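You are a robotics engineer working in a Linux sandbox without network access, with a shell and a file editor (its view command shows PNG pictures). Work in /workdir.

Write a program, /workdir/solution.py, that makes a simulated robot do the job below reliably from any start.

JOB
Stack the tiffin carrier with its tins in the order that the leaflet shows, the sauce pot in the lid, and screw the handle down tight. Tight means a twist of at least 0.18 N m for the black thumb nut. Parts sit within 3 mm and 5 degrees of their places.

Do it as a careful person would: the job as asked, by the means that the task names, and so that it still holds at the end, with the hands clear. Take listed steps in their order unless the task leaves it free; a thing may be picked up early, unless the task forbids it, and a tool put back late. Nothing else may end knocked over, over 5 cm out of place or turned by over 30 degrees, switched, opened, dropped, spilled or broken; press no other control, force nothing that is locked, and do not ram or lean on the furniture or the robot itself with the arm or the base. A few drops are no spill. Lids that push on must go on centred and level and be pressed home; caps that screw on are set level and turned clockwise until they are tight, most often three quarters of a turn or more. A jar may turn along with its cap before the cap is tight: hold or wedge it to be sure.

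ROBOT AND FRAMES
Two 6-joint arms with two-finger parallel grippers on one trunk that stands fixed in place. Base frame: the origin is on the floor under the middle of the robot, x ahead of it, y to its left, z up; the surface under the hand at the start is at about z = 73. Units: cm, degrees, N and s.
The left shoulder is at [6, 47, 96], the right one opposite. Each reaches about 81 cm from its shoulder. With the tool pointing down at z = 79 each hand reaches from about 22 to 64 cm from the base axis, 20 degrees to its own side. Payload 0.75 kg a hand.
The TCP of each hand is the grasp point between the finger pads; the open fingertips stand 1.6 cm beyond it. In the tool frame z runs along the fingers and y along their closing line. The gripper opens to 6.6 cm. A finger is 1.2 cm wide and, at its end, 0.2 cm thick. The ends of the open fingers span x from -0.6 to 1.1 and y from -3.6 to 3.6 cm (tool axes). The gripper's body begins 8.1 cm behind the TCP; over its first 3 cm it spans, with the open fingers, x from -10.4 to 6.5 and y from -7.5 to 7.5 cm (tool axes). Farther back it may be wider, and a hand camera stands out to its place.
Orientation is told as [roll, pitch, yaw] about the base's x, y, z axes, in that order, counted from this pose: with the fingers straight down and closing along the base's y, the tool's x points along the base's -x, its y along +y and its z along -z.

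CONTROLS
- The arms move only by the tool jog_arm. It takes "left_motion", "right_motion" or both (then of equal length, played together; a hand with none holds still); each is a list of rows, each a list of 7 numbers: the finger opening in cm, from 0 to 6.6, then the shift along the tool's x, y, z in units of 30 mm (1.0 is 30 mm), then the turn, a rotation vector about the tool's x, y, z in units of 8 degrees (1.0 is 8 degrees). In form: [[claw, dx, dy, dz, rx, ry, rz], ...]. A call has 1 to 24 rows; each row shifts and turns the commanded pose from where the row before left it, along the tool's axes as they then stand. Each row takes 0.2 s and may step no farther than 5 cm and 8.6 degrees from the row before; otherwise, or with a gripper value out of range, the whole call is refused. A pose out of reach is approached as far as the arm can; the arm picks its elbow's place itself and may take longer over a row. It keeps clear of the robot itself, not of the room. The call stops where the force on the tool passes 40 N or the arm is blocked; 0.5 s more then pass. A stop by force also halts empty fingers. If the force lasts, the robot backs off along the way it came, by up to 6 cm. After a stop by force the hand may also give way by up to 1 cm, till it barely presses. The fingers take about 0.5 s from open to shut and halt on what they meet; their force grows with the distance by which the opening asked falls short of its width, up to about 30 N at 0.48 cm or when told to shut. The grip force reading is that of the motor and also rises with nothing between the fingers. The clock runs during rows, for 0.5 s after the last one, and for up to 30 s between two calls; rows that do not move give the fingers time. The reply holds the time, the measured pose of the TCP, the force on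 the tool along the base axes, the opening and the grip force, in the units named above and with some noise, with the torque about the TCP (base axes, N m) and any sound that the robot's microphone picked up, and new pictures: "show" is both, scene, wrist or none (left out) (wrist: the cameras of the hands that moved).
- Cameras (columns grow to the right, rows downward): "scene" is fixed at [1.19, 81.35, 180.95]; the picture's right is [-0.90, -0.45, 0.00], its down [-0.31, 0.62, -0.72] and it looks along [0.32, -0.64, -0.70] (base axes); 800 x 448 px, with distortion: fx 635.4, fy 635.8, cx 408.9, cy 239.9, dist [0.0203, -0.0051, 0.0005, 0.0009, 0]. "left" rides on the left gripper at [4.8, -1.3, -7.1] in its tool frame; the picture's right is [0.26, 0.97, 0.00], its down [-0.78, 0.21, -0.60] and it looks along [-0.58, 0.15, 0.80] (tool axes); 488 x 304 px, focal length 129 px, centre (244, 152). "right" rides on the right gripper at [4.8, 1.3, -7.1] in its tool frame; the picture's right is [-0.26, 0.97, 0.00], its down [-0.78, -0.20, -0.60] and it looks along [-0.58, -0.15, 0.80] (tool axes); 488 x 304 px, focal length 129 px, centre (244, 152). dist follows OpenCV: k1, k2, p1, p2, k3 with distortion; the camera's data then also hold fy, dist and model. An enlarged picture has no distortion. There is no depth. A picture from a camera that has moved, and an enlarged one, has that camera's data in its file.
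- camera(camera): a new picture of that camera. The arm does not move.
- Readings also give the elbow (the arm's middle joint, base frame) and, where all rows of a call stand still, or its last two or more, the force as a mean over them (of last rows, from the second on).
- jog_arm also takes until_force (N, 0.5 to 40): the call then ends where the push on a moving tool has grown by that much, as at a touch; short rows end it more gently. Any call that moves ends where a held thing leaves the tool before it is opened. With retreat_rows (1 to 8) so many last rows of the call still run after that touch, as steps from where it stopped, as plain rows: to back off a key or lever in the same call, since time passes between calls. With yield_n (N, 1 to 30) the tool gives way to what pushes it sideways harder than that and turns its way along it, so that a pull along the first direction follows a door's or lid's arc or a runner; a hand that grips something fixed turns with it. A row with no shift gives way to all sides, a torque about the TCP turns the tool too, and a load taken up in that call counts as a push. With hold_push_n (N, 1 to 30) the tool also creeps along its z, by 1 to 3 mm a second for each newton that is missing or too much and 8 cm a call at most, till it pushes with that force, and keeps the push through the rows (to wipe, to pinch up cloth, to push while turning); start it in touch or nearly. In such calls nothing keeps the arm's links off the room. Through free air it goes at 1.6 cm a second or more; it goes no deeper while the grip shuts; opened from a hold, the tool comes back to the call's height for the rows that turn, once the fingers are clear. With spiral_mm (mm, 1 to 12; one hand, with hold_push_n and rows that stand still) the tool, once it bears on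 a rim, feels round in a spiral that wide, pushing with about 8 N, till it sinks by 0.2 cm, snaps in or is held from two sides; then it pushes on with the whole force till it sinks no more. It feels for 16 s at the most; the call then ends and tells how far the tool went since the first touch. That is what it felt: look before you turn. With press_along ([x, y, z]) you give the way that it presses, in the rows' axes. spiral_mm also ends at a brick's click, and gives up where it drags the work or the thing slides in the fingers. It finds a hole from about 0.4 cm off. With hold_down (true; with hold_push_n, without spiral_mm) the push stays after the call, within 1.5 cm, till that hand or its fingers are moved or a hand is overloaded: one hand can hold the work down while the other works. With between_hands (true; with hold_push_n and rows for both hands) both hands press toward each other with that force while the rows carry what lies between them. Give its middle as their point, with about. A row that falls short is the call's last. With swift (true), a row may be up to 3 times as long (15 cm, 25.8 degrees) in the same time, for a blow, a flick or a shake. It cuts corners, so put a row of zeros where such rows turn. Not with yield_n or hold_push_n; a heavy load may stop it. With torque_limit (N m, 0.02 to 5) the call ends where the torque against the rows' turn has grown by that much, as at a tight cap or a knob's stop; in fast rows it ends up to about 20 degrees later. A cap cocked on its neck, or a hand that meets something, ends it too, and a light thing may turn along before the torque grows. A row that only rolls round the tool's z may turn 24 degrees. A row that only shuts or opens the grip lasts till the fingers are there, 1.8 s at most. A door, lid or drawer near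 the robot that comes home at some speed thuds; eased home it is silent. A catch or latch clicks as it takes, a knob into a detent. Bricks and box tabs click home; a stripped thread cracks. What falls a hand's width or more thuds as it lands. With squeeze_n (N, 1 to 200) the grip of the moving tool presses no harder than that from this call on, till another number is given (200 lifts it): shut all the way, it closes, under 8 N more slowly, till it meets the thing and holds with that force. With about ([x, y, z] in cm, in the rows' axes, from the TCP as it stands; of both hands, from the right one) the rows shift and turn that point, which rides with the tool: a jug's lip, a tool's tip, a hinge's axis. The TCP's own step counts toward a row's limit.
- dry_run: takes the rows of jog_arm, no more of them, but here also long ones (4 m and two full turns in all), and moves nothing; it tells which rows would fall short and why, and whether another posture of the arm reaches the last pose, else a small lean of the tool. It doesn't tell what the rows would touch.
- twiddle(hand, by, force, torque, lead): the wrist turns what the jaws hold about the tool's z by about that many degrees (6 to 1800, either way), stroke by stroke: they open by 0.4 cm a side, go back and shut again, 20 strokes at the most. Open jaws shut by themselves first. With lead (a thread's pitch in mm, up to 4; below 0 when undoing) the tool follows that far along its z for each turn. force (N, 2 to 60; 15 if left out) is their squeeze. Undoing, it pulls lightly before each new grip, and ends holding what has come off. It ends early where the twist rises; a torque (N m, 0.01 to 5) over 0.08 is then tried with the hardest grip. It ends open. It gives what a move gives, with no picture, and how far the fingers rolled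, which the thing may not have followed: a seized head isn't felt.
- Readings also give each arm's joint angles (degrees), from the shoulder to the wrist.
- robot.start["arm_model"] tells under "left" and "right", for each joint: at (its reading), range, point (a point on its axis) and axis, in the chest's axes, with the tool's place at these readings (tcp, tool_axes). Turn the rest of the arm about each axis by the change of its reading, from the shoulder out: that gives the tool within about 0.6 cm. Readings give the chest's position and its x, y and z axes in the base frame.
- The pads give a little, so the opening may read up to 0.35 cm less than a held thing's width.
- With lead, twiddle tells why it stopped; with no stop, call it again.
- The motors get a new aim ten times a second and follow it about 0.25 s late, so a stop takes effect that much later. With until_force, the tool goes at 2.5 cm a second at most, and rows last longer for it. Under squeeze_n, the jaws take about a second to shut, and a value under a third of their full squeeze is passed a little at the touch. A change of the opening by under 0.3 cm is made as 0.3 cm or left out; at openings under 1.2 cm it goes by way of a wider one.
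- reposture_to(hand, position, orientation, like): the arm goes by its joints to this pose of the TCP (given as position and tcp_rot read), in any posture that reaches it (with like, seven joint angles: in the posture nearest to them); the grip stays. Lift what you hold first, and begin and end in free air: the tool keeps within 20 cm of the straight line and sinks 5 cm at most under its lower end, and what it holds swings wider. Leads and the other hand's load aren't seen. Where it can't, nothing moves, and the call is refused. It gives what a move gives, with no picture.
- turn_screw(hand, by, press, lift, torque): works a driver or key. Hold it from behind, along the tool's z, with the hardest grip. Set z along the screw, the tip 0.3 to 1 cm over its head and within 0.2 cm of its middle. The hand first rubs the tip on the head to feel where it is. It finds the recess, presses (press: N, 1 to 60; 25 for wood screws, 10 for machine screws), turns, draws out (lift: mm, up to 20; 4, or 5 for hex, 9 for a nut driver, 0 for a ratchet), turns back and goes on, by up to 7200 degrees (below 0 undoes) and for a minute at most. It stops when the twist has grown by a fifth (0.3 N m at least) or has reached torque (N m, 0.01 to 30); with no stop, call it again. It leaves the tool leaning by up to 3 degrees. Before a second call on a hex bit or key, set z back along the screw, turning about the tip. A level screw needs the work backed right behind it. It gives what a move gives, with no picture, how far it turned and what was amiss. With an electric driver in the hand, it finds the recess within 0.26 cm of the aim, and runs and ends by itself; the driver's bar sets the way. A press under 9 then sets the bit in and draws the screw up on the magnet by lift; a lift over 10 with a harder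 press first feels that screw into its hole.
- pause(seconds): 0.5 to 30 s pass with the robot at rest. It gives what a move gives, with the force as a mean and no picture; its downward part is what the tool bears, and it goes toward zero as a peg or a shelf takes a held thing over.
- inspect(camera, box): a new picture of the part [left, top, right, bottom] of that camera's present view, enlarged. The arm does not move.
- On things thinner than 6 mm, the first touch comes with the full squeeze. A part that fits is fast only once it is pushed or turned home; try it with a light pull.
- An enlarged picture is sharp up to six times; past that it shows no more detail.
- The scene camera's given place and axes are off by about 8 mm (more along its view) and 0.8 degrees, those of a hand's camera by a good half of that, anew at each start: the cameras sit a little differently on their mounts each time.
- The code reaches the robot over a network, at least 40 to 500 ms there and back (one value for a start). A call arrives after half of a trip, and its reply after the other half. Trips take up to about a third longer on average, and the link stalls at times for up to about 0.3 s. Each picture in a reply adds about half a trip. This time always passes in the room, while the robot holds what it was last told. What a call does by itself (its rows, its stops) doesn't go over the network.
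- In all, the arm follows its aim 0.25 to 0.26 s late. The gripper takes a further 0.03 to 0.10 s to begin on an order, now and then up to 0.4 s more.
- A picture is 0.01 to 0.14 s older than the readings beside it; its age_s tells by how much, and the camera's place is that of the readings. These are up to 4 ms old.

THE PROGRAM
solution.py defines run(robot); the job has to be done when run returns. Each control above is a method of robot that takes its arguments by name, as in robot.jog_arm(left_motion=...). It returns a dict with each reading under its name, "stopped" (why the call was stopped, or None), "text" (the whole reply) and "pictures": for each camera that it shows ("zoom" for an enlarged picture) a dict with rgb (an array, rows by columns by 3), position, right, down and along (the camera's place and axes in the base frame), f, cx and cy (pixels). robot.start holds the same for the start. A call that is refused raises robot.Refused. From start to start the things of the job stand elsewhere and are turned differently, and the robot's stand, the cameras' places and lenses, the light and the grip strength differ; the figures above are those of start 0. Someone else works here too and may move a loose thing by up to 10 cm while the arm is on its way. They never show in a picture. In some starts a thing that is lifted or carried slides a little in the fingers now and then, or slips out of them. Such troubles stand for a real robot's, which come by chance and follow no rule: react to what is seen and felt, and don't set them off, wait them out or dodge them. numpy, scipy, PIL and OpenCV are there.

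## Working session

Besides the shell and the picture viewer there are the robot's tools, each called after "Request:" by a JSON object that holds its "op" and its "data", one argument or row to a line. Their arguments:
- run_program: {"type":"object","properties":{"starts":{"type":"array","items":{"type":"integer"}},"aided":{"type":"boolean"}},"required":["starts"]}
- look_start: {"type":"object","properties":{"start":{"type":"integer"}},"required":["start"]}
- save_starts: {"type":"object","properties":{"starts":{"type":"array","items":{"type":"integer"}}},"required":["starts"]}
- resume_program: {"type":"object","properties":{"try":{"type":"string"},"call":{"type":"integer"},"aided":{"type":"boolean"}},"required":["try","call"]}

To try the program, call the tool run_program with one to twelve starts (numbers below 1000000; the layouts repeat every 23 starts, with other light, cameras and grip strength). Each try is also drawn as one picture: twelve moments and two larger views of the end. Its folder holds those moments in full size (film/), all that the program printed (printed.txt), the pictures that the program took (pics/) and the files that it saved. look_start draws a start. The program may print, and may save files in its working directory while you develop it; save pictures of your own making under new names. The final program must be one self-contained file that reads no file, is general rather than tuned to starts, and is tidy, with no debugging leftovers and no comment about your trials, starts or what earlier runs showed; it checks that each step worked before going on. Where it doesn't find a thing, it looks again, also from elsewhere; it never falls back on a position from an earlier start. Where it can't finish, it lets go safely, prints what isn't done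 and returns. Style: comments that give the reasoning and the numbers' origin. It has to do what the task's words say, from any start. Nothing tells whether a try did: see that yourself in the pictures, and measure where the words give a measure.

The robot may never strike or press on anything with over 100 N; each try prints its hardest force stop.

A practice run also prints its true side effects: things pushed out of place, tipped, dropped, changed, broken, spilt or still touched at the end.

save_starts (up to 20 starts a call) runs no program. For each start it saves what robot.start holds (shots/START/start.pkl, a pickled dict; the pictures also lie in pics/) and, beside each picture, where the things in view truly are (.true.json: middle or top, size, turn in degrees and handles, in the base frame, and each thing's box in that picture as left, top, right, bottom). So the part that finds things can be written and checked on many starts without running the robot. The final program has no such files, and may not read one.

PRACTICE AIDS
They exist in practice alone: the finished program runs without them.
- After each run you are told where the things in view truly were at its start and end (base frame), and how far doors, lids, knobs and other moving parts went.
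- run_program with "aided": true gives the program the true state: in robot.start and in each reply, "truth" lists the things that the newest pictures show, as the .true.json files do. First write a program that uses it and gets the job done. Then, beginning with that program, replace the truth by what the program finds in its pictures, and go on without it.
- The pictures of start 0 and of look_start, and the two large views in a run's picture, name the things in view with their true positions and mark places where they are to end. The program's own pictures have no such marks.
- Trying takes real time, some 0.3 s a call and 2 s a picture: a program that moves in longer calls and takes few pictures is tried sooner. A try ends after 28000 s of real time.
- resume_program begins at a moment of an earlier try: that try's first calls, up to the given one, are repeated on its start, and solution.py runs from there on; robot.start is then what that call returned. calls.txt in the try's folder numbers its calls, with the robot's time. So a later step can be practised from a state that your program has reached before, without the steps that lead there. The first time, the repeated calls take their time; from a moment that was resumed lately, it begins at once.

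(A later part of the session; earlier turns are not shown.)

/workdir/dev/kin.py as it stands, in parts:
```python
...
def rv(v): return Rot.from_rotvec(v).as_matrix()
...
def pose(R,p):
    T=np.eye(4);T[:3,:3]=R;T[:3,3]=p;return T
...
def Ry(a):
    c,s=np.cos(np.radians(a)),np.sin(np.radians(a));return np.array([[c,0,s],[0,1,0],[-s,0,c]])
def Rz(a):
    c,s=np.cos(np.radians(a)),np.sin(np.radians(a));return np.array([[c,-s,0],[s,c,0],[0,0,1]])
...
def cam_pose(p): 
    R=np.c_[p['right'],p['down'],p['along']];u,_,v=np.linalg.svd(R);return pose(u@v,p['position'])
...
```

View /workdir/pics/a.png

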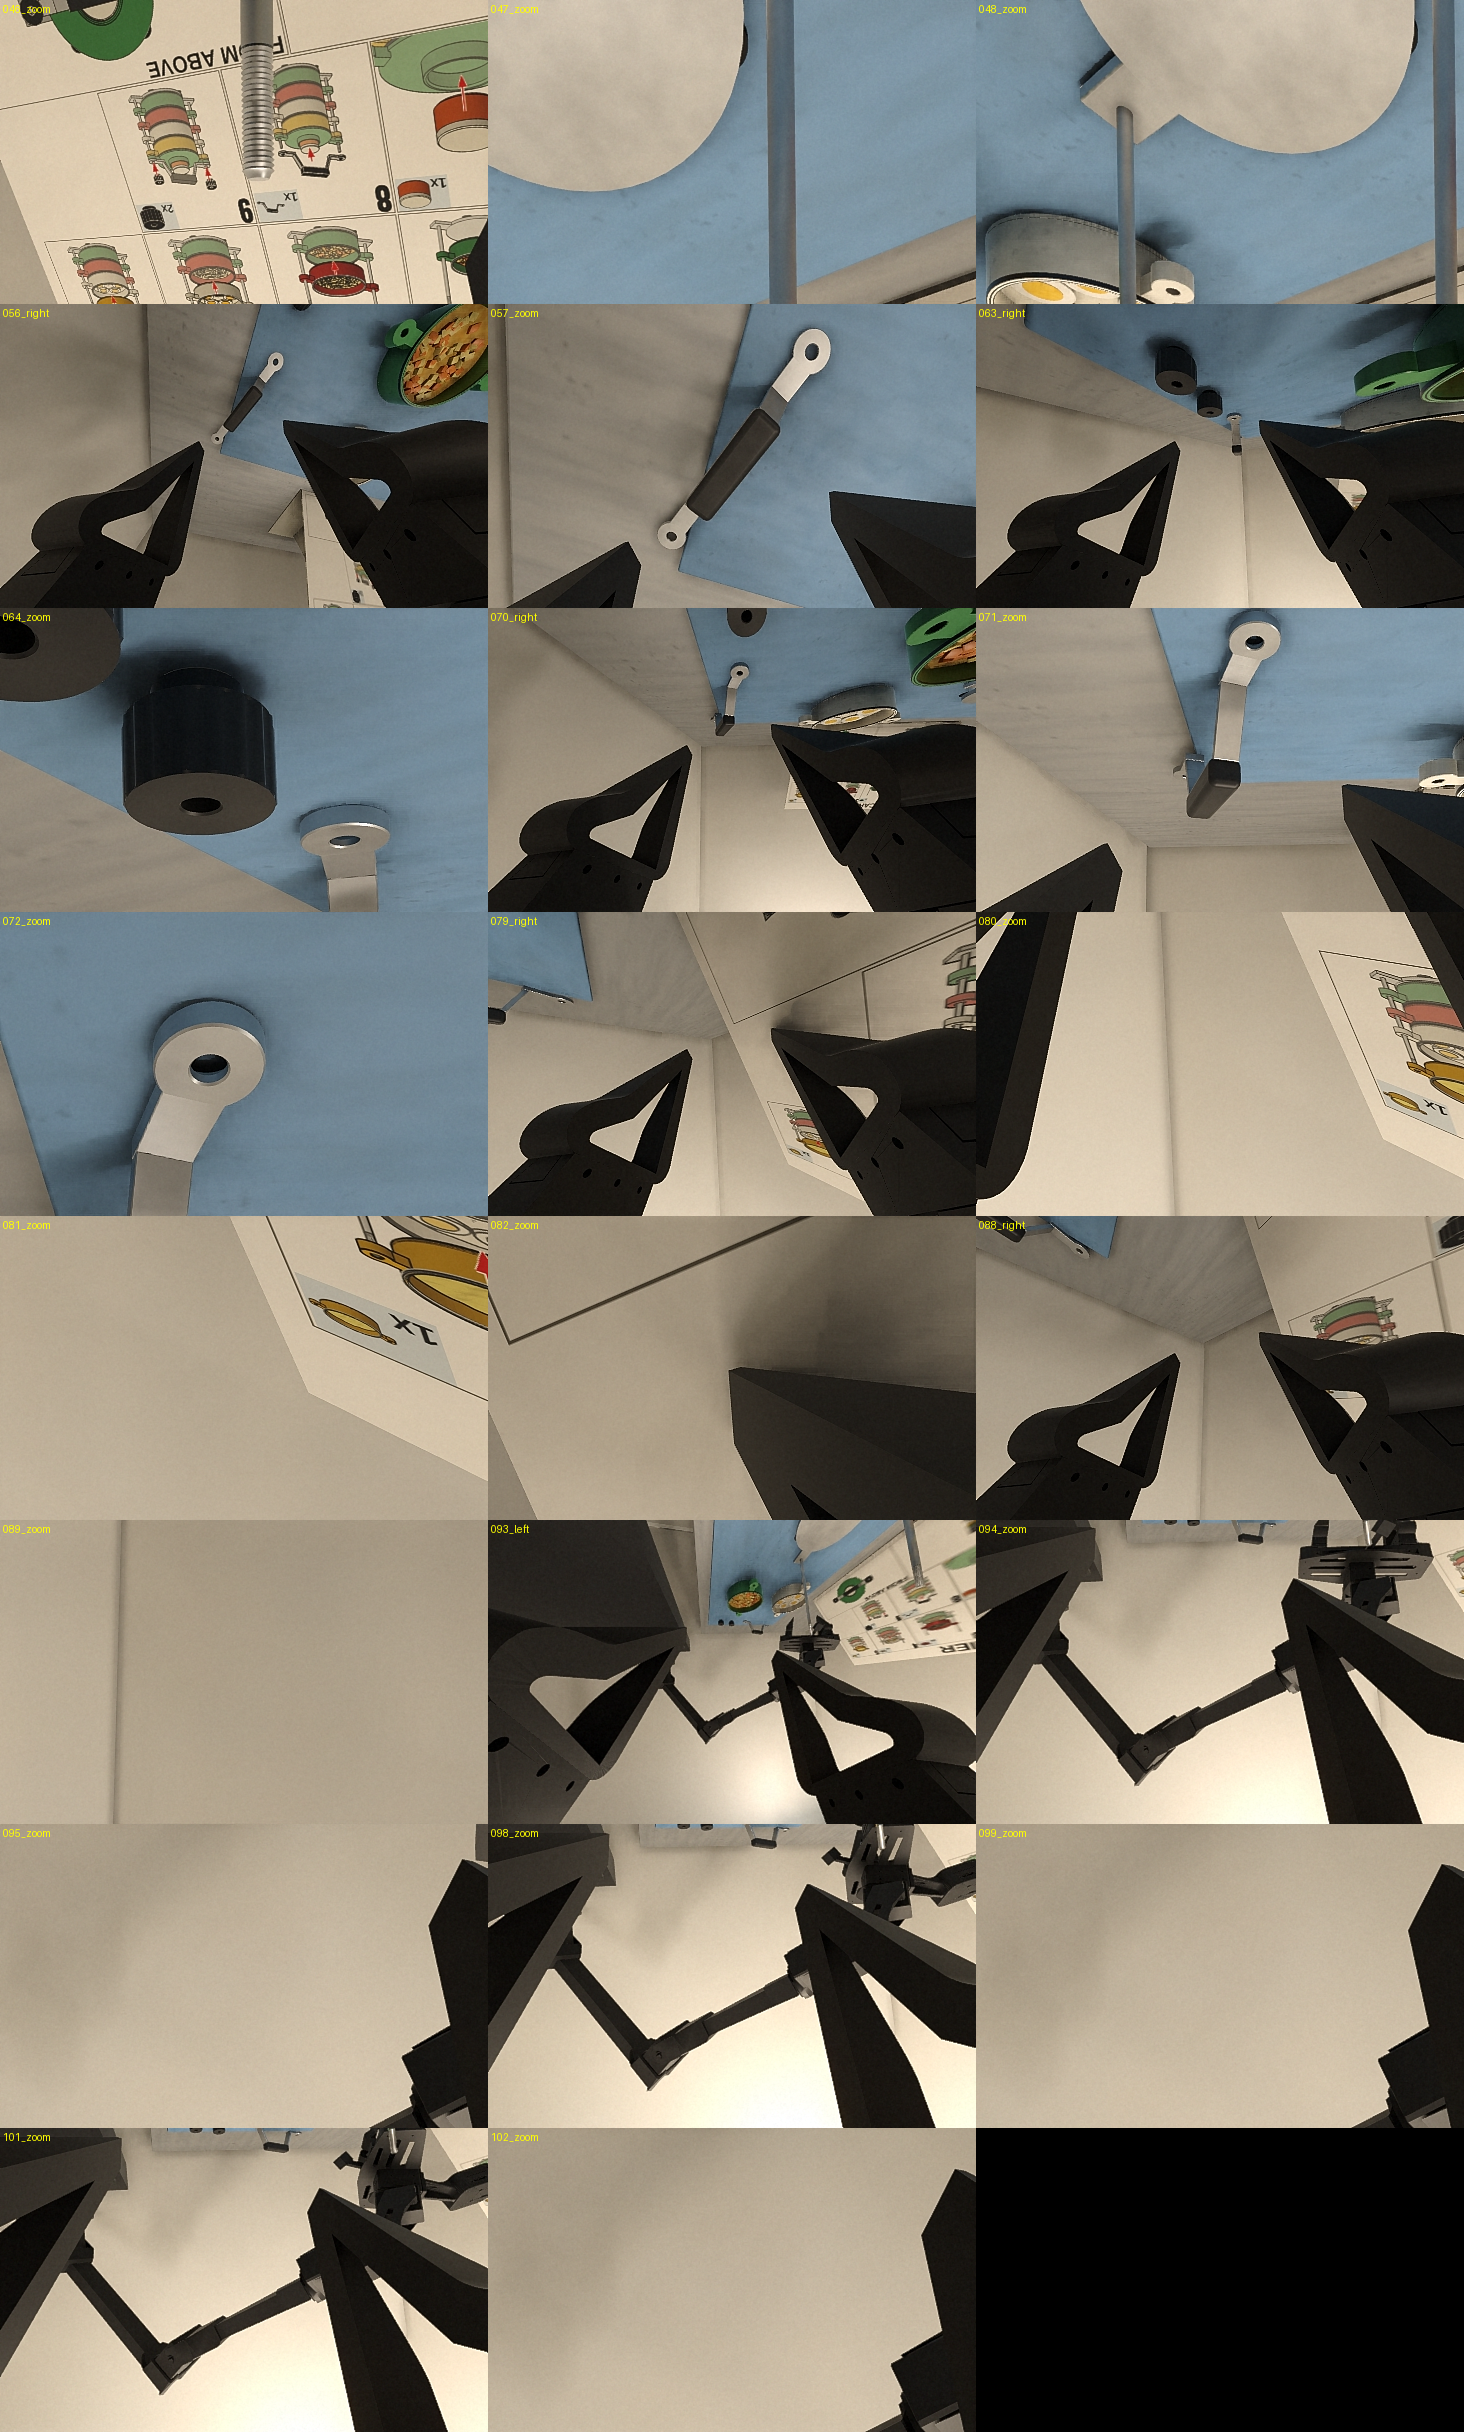

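```bash
cd /workdir; cat > dev/vis.py <<'E'
import numpy as np, cv2
from kin import *
class Cyl:
    def __init__(s,r,z0,z1,x=0.,bore=0.,edges='tbsh'):
        s.r,s.z0,s.z1,s.x,s.bore,s.edges=r,z0,z1,x,bore,edges
    def samples(s,eye,n=None):
        P,D=[],[]
        for key,r,z in (('t',s.r,s.z1),('b',s.r,s.z0),('h',s.bore,s.z1),('u',s.bore,s.z0)):
            if key in s.edges and r>0:
                a=np.linspace(0,2*np.pi,n or int(24+22*r),endpoint=False)
                P.append(np.c_[s.x+r*np.cos(a),r*np.sin(a),np.full_like(a,z)]);D.append(np.c_[-np.sin(a),np.cos(a),0*a])
        d=np.hypot(eye[0]-s.x,eye[1])
        if 's' in s.edges:
            m=n//6 if n else int(3+(s.z1-s.z0)*5)
            z=s.z0+(np.arange(m)+.5)/m*(s.z1-s.z0)
            for sg in (1,-1):
                a=np.arctan2(eye[1],eye[0]-s.x)+sg*np.arccos(min(1,s.r/d))
                P.append(np.c_[np.full(m,s.x+s.r*np.cos(a)),np.full(m,s.r*np.sin(a)),z]);D.append(np.tile([0,0,1.],(m,1)))
        return P,D
    def hides(s,P,eye,g):
        d=eye-P;o=P-[s.x,0,0]
        lo,hi=slab(o[:,2],d[:,2],s.z0-g,s.z1+g)
        a,b=disc(o,d,s.r+g);lo=np.maximum(np.maximum(lo,a),0);hi=np.minimum(np.minimum(hi,b),1)
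        hit=lo<hi
        if s.bore>g:
            a,b=disc(o,d,s.bore-g);hit&=(lo<a)|(hi>b)
        return hit
    def holds(s,P,g):
        r=np.hypot(P[:,0]-s.x,P[:,1])
        return (r<s.r+g)&(r>s.bore-g)&(P[:,2]>s.z0-g)&(P[:,2]<s.z1+g)
def slab(o,d,a,b):
    d=np.where(np.abs(d)<1e-9,1e-9,d);t,u=(a-o)/d,(b-o)/d
    return np.minimum(t,u),np.maximum(t,u)
def disc(o,d,r):
    a=d[:,0]**2+d[:,1]**2+1e-12;b=o[:,0]*d[:,0]+o[:,1]*d[:,1];c=o[:,0]**2+o[:,1]**2-r*r
    q=b*b-a*c;w=np.sqrt(np.maximum(q,0))
    return np.where(q>0,(-b-w)/a,9.),np.where(q>0,(-b+w)/a,-9.)
class Box:
    def __init__(s,x,y,z,R=None,edges='xyz'):
        b=np.array([x,y,z],float);s.c=b.mean(1);s.h=np.abs(b[:,1]-b[:,0])/2;s.R=np.eye(3) if R is None else R;s.edges=edges
    def samples(s,eye,n=None):
        P,D=[],[]
        for k in range(3):
            if 'xyz'[k] not in s.edges: continue
            m=n//6 if n else int(2+min(s.h[k],10)*8);t=((np.arange(m)+.5)/m*2-1)
            for i in (1,-1):
                for j in (1,-1):
                    p=np.roll(np.c_[t,np.full(m,i),np.full(m,j)],k,1)*s.h
                    P.append(p@s.R.T+s.c);D.append(np.tile(s.R[:,k],(m,1)))
        return P,D
    def hides(s,P,eye,g):
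        lo,hi=slab((P-s.c)@s.R,(eye-P)@s.R,-s.h-g,s.h+g)
        return np.maximum(lo.max(1),0)<np.minimum(hi.min(1),1)
    def holds(s,P,g): return (np.abs((P-s.c)@s.R)<s.h+g).all(1)
def outline(solids,eye,n=None,keep=None):
    PP,DD,K=[],[],[]
    for s in solids:
        P,D=s.samples(eye,n)
        if not P: continue
        P,D=np.vstack(P),np.vstack(D);PP.append(P);DD.append(D)
        if keep is None:
            ok=np.ones(len(P),bool)
            for o in solids:
                ok&=~o.hides(P,eye,-0.012)
                if o is not s: ok&=~o.holds(P,0.02)
            K.append(ok)
    if keep is None: keep=np.concatenate(K)
    return np.vstack(PP)[keep],np.vstack(DD)[keep],keep
def inv(T): return pose(T[:3,:3].T,-T[:3,:3].T@T[:3,3])
def apply(T,P): return P@T[:3,:3].T+T[:3,3]
class Pic:
    def __init__(s,p):
        s.rgb=p['rgb'];s.f=p['f'];s.c=np.array([p['cx'],p['cy']]);s.C=cam_pose(p);s.H,s.W=s.rgb.shape[:2]
        s.img=cv2.GaussianBlur(np.sqrt(s.rgb.astype(np.float32)+8)*16,(0,0),0.8)
    def px(s,Xc): return s.c-0.5+s.f*Xc[:,:2]/np.maximum(Xc[:,2:],1e-3)
    def image(s,M,P,D):
        X=apply(M,P);u=s.px(X);t=s.px(X+0.01*D@M[:3,:3].T)-u
        t/=np.linalg.norm(t,axis=1,keepdims=True)+1e-12
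        ok=(X[:,2]>1)&(u[:,0]>3)&(u[:,1]>3)&(u[:,0]<s.W-4)&(u[:,1]<s.H-4)
        return u,np.c_[-t[:,1],t[:,0]],ok
    def search(s,u,n,reach):
        k=np.arange(-reach-2,reach+2.1,0.5,dtype=np.float32)
        t=np.c_[n[:,1],-n[:,0]];prof=0
        for o in (-1.2,0,1.2):
            g=(u+o*t)[:,None,:]+k[None,:,None]*n[:,None,:]
            prof=prof+cv2.remap(s.img,g.astype(np.float32),None,cv2.INTER_LINEAR,borderMode=cv2.BORDER_REPLICATE)/3
        g=np.linalg.norm(prof[:,2:]-prof[:,:-2],axis=2);k=k[1:-1]
        pk=(g[:,1:-1]>=g[:,:-2])&(g[:,1:-1]>g[:,2:]);m=g[:,1:-1];k=k[1:-1]
        sc=pk*m/(m+12)*np.exp(-.5*(k/(0.6*reach))**2)
        i=sc.argmax(1);r=np.arange(len(u));a,b,c=g[r,i],g[r,i+1],g[r,i+2]
        d=k[i]+0.25*(a-c)/np.minimum(a-2*b+c,-1e-6)
        return d,np.where(pk[r,i]&(b>2.5),b/(b+10),0)
    def slide(s,u,n,reach,shrink=2):
        im=cv2.resize(s.img,None,fx=1/shrink,fy=1/shrink,interpolation=cv2.INTER_AREA)
        gx,gy=cv2.Sobel(im,-1,1,0)/8,cv2.Sobel(im,-1,0,1)/8
        a,b,c=(gx*gx).sum(2),(gx*gy).sum(2),(gy*gy).sum(2);R=int(reach/shrink);maps=[]
        for t in np.arange(12)*np.pi/12:
            cs,sn=np.cos(t),np.sin(t);on=a*cs*cs+2*b*cs*sn+c*sn*sn
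            m=np.maximum(np.sqrt(np.maximum(on,0))-1.5*np.sqrt(np.maximum(a+c-on,0)),0);m=m/(m+6)
            maps.append(cv2.copyMakeBorder(cv2.GaussianBlur(m.astype(np.float32),(0,0),1.0),R,R+2,R,R+2,cv2.BORDER_CONSTANT,value=0.05))
        bins=np.round(np.arctan2(n[:,1],n[:,0])/np.pi*12).astype(int)%12
        v=np.round((u+.5)/shrink-.5).astype(int);S=np.zeros((2*R+1,2*R+1),np.float32)
        for (x,y),k in zip(v,bins): S+=maps[k][y:y+2*R+1,x:x+2*R+1]
        y,x=np.unravel_index(S.argmax(),S.shape)
        return np.array([x-R,y-R])*shrink,S.max()/len(u)
def twist(x): return pose(rv(np.radians(x[3:6])),x[:3])
def aim(pic,u,du):
    "turn of the camera frame that moves pixel u by du"
    a=np.r_[u-pic.c,pic.f];b=np.r_[u+du-pic.c,pic.f];a/=np.linalg.norm(a);b/=np.linalg.norm(b)
    return pose(rv(np.cross(a,b)),[0,0,0])
def load(run,n):
    import glob,json
    f=glob.glob('/workdir/runs/%03d_*/pics/%03d_*.png'%(run,n))[0]
    p=json.load(open(f[:-4]+'.json'));p['rgb']=cv2.imread(f)[:,:,::-1].copy();return p
def draw(pic,u,k=2,im=None,col=(0,255,255)):
    if im is None: im=cv2.resize(pic.rgb[:,:,::-1],None,fx=k,fy=k,interpolation=cv2.INTER_CUBIC)
    for x,y in u: cv2.circle(im,(int(((x+.5)*k-.5)*8),int(((y+.5)*k-.5)*8)),8,col,-1,cv2.LINE_AA,3)
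    return im
def sheet(ims,nc,path='/workdir/pics/a.png',w=None):
    if w: ims=[cv2.resize(i,(w,int(i.shape[0]*w/i.shape[1])),interpolation=cv2.INTER_AREA) for i in ims]
    H=max(i.shape[0] for i in ims);W=max(i.shape[1] for i in ims)
    o=np.zeros((H*((len(ims)+nc-1)//nc),W*nc,3),np.uint8)
    for i,a in enumerate(ims): o[i//nc*H:i//nc*H+a.shape[0],i%nc*W:i%nc*W+a.shape[1]]=a
    cv2.imwrite(path,o)
E
cat > dev/dims.py <<'E'
from vis import *
from scipy.optimize import least_squares
import sys
def tin(p):
    S=[Cyl(p['R'],0,p['H'],bore=p['Ri'],edges='tbs'),Cyl(p['Ri']+.05,0.1,2.0,edges='')]
    for s in (1,-1):
        S+=[Cyl(p['er'],p['e0'],p['e1'],x=s*p['ex'],bore=p['hr']),Box((s*5.4,s*6.8),(-p['nw'],p['nw']),(p['e0'],p['e1']),edges='x')]
    return S
def lid(p):
    S=[Cyl(p['R'],p['d0'],p['d1']),Cyl(p['ro'],p['d1']-.1,p['H'],bore=p['ri'],edges='tsh')]
    for s in (1,-1):
        S+=[Cyl(p['er'],p['e0'],p['e1'],x=s*p['ex'],bore=p['hr']),Box((s*p['n0'],s*6.8),(-p['nw'],p['nw']),(p['e0'],p['e1']),edges='xy')]
    return S
def handle(p):
    S=[Box((-p['bx'],p['bx']),(-p['by'],p['by']),(p['b0'],p['H']))]
    for s in (1,-1):
        a=np.array([p['k0'],p['e1']/2]);b=np.array([p['k1'],p['kz']]);m=(a+b)/2;L=np.linalg.norm(a-b)/2
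        S+=[Cyl(p['er'],0,p['e1'],x=s*p['ex'],bore=p['hr']),Box((s*p['k0'],s*6.8),(-p['nw'],p['nw']),(0,p['e1']),edges='x'),
            Box((s*m[0]-L,s*m[0]+L),(-p['nw'],p['nw']),(m[1]-p['e1']/2,m[1]+p['e1']/2),R=Ry(s*np.degrees(np.arctan2(b[1]-a[1],a[0]-b[0]))),edges='x')]
    return S
def nut(p): return [Cyl(p['R'],p['z0'],p['H'],bore=p['hr']),Cyl(p['r'],0,p['z0']+.1,edges='bs')]
def pot(p): return [Cyl(p['R'],0,p['z1'],edges='bs'),Cyl(p['Rc'],p['z0'],p['z1'],edges='tb'),Cyl(p['r'],1,p['H'],edges='t')]
def frame(p):
    return [Cyl(p['R'],p['d0'],p['d1'],edges='t'),Box((-p['L'],p['L']),(-p['w'],p['w']),(p['d0'],p['d1']),edges='xy')]+[Cyl(p['rr'],p['d1']-.1,p['H'],x=s*p['ex'],edges='ts') for s in (1,-1)]
J=dict(
 tin=(tin,dict(R=5.5,Ri=5.2,H=3.6,er=1.1,e0=2.3,e1=3.3,ex=7.4,hr=.38,nw=.7),'R H er e0 e1 hr nw',[(6,[30,31],[53.5,14.2,73.8],-90),(6,[38,39],[53.5,14.2,73.8],-90),(3,[8],[53.5,-26.8,73.8],-90),(5,[8],[35.6,-33.2,73.8],169)]),
 lid=(lid,dict(R=5.6,d0=0.2,d1=.5,ro=2.55,ri=2.3,H=1.6,er=1.1,e0=0,e1=1.,ex=7.4,hr=.38,nw=.7,n0=5.4),'R d0 d1 ro ri er e0 e1 hr nw n0',[(6,[8],[51.8,36,73.8],-157),(6,[15,16],[51.8,36,73.8],-157),(3,[10],[50,38.1,73.75],-153)]),
 handle=(handle,dict(bx=3.2,by=.75,b0=4.1,H=5.2,k0=4.8,k1=3.1,kz=4.2,er=1.1,e1=.4,ex=7.4,hr=.38,nw=.7),'bx by b0 H k0 k1 er e1 hr nw',[(6,[57],[51.4,-48.8,73.8],-21),(6,[71,72],[51.4,-48.8,73.8],-21),(3,[9],[51,-42.8,73.8],0),(3,[12],[51,-42.8,73.8],0),(6,[64],[51.4,-48.8,73.8],-21)]),
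 nut=(nut,dict(R=1.3,z0=.5,H=2.,hr=.33,r=.8),'z0 hr r',[(6,[64],[37.8,-45.9,73.8],0)]),
 pot=(pot,dict(R=2.2,Rc=2.22,z0=2.1,z1=2.6,r=2.1,H=2.7),'Rc z0 z1 r',[(6,[23],[37.8,34.1,73.8],0)]),
 frame=(frame,dict(R=5.6,d0=.4,d1=.8,L=8.5,w=1.1,rr=.3,H=18.5,ex=7.4),'R d0 d1 L w rr',[(6,[46,47,48],[47.5,-6.3,73.8],-90),(3,[7],[47.5,-6.3,73.8],-90),(6,[37,38],[47.5,-6.3,73.8],-90)]))
ims=[]
for name in sys.argv[1:]:
    fn,p,free,groups=J[name];free=free.split();p0=dict(p);G=[]
    for run,ns,c,yaw in groups:
        pics=[Pic(load(run,n)) for n in ns];M=inv(pics[0].C)@pose(Rz(yaw),c);best=(0,)
        for yw in (-6,-3,0,3,6):
          for dz in (-1,-.5,0,.5,1):
            M1=M@pose(Rz(yw),[0,0,0]);M1[:3,3]*=1+dz/np.linalg.norm(M1[:3,3])
            P,D,_=outline(fn(p),inv(M1)[:3,3]);u,n,ok=pics[0].image(M1,P,D)
            du,sc=pics[0].slide(u[ok],n[ok],pics[0].f*0.12,3)
            if sc>best[0]: best=(sc,aim(pics[0],u[ok].mean(0),du)@M1)
        G.append([pics,best[1]])
    for it,reach in enumerate((10,8,6,6,4,4,3,3,2,2)):
        obs=[]
        for gi,(pics,M) in enumerate(G):
            eye=inv(M)[:3,3];P,D,keep=outline(fn(p),eye,120)
            for pic in pics:
                u,n,ok=pic.image(M,P,D);d,w=pic.search(u[ok],n[ok],reach)
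                obs.append((gi,pic,eye,keep,ok,u[ok]+d[:,None]*n[ok],n[ok],w))
        def res(x):
            q=dict(p,**{k:p[k]+v for k,v in zip(free,x)});r=[np.array([(q[k]-p0[k])*(300 if it<2 else 10) for k in free])]
            for gi,pic,eye,keep,ok,t,n,w in obs:
                P,D,_=outline(fn(q),eye,120,keep);M=G[gi][1]@twist(x[len(free)+6*gi:][:6])
                r.append(((pic.px(apply(M,P[ok]))-t)*n).sum(1)*np.sqrt(w))
            r.append(x[len(free):]*np.tile([1,1,1,.5,.5,.5],len(G)))
            return np.concatenate(r)
        x=least_squares(res,np.zeros(len(free)+6*len(G)),loss='cauchy',f_scale=reach/4,max_nfev=6).x
        for k,v in zip(free,x): p[k]+=v
        for gi in range(len(G)): G[gi][1]=G[gi][1]@twist(x[len(free)+6*gi:][:6])
    print(name,{k:round(float(v),3) for k,v in p.items()})
    for pics,M in G:
        for pic in pics:
            P,D,_=outline(fn(p),inv(M)[:3,3]);u,n,ok=pic.image(M,P,D);ims.append(draw(pic,u[ok],732/pic.W))
sheet(ims,2)
E
cd dev; time python3 dims.py tin
```

```text
tin {'R': 5.487, 'Ri': 5.2, 'H': 3.408, 'er': 1.093, 'e0': 2.072, 'e1': 3.1, 'ex': 7.4, 'hr': 0.367, 'nw': 0.698}
real	0m13.874s
user	0m18.264s
sys	0m0.400s
```

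View /workdir/pics/a.png

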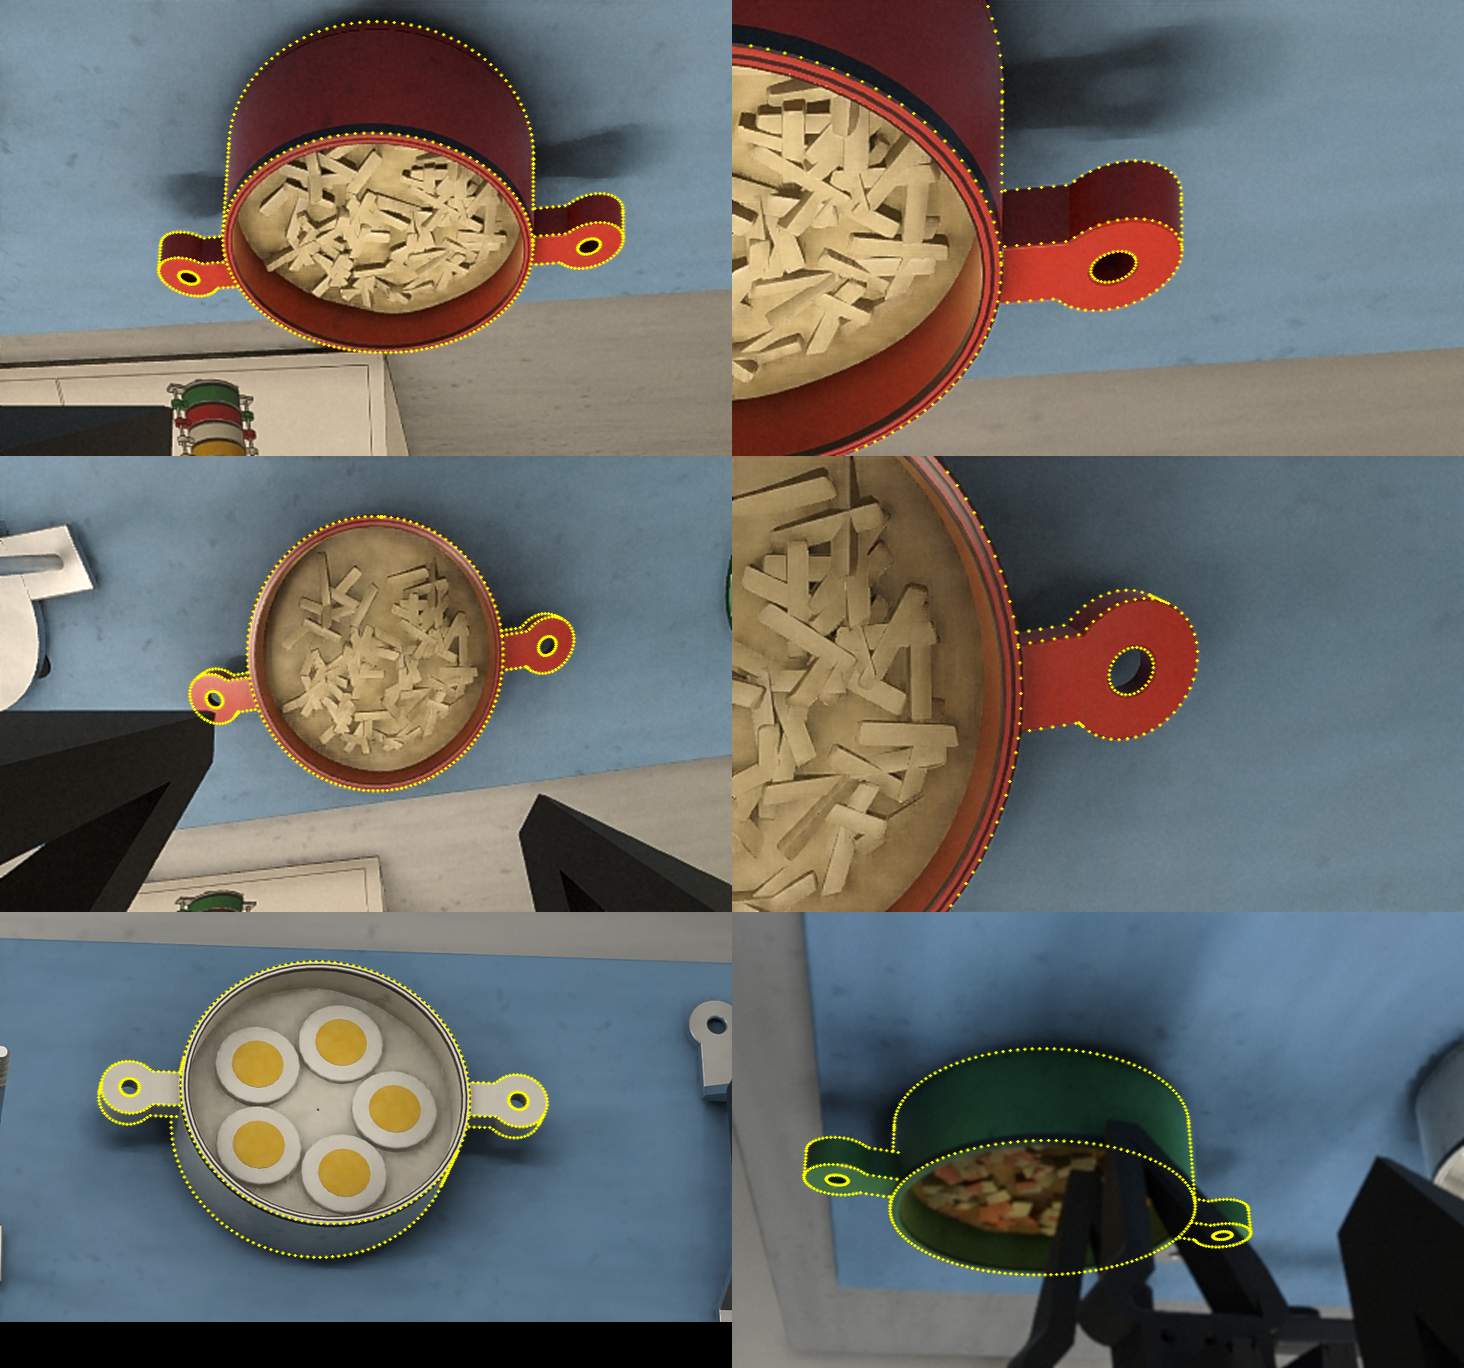

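```bash
cd /workdir/dev; time python3 dims.py lid handle nut pot frame; python3 -c "
import cv2
a=cv2.imread('/workdir/pics/a.png');print(a.shape)
h=a.shape[0]//456//2*456
cv2.imwrite('/workdir/pics/b.png',a[h:]);cv2.imwrite('/workdir/pics/a.png',a[:h])"
```

```text
lid {'R': 5.59, 'd0': 0.122, 'd1': 0.418, 'ro': 2.608, 'ri': 2.26, 'H': 1.6, 'er': 1.092, 'e0': 0.153, 'e1': 0.902, 'ex': 7.4, 'hr': 0.363, 'nw': 0.691, 'n0': 5.416}
handle {'bx': 3.103, 'by': 0.848, 'b0': 3.794, 'H': 4.876, 'k0': 4.616, 'k1': 2.865, 'kz': 4.2, 'er': 1.072, 'e1': 0.416, 'ex': 7.4, 'hr': 0.368, 'nw': 0.68}
nut {'R': 1.3, 'z0': 0.625, 'H': 2.0, 'hr': 0.321, 'r': 0.768}
pot {'R': 2.2, 'Rc': 2.228, 'z0': 2.087, 'z1': 2.595, 'r': 2.128, 'H': 2.7}
frame {'R': 5.604, 'd0': 0.746, 'd1': 0.769, 'L': 8.431, 'w': 1.145, 'rr': 0.201, 'H': 18.5, 'ex': 7.4}
(4104, 1464, 3)
real	0m41.951s
user	0m56.309s
sys	0m0.339s
```

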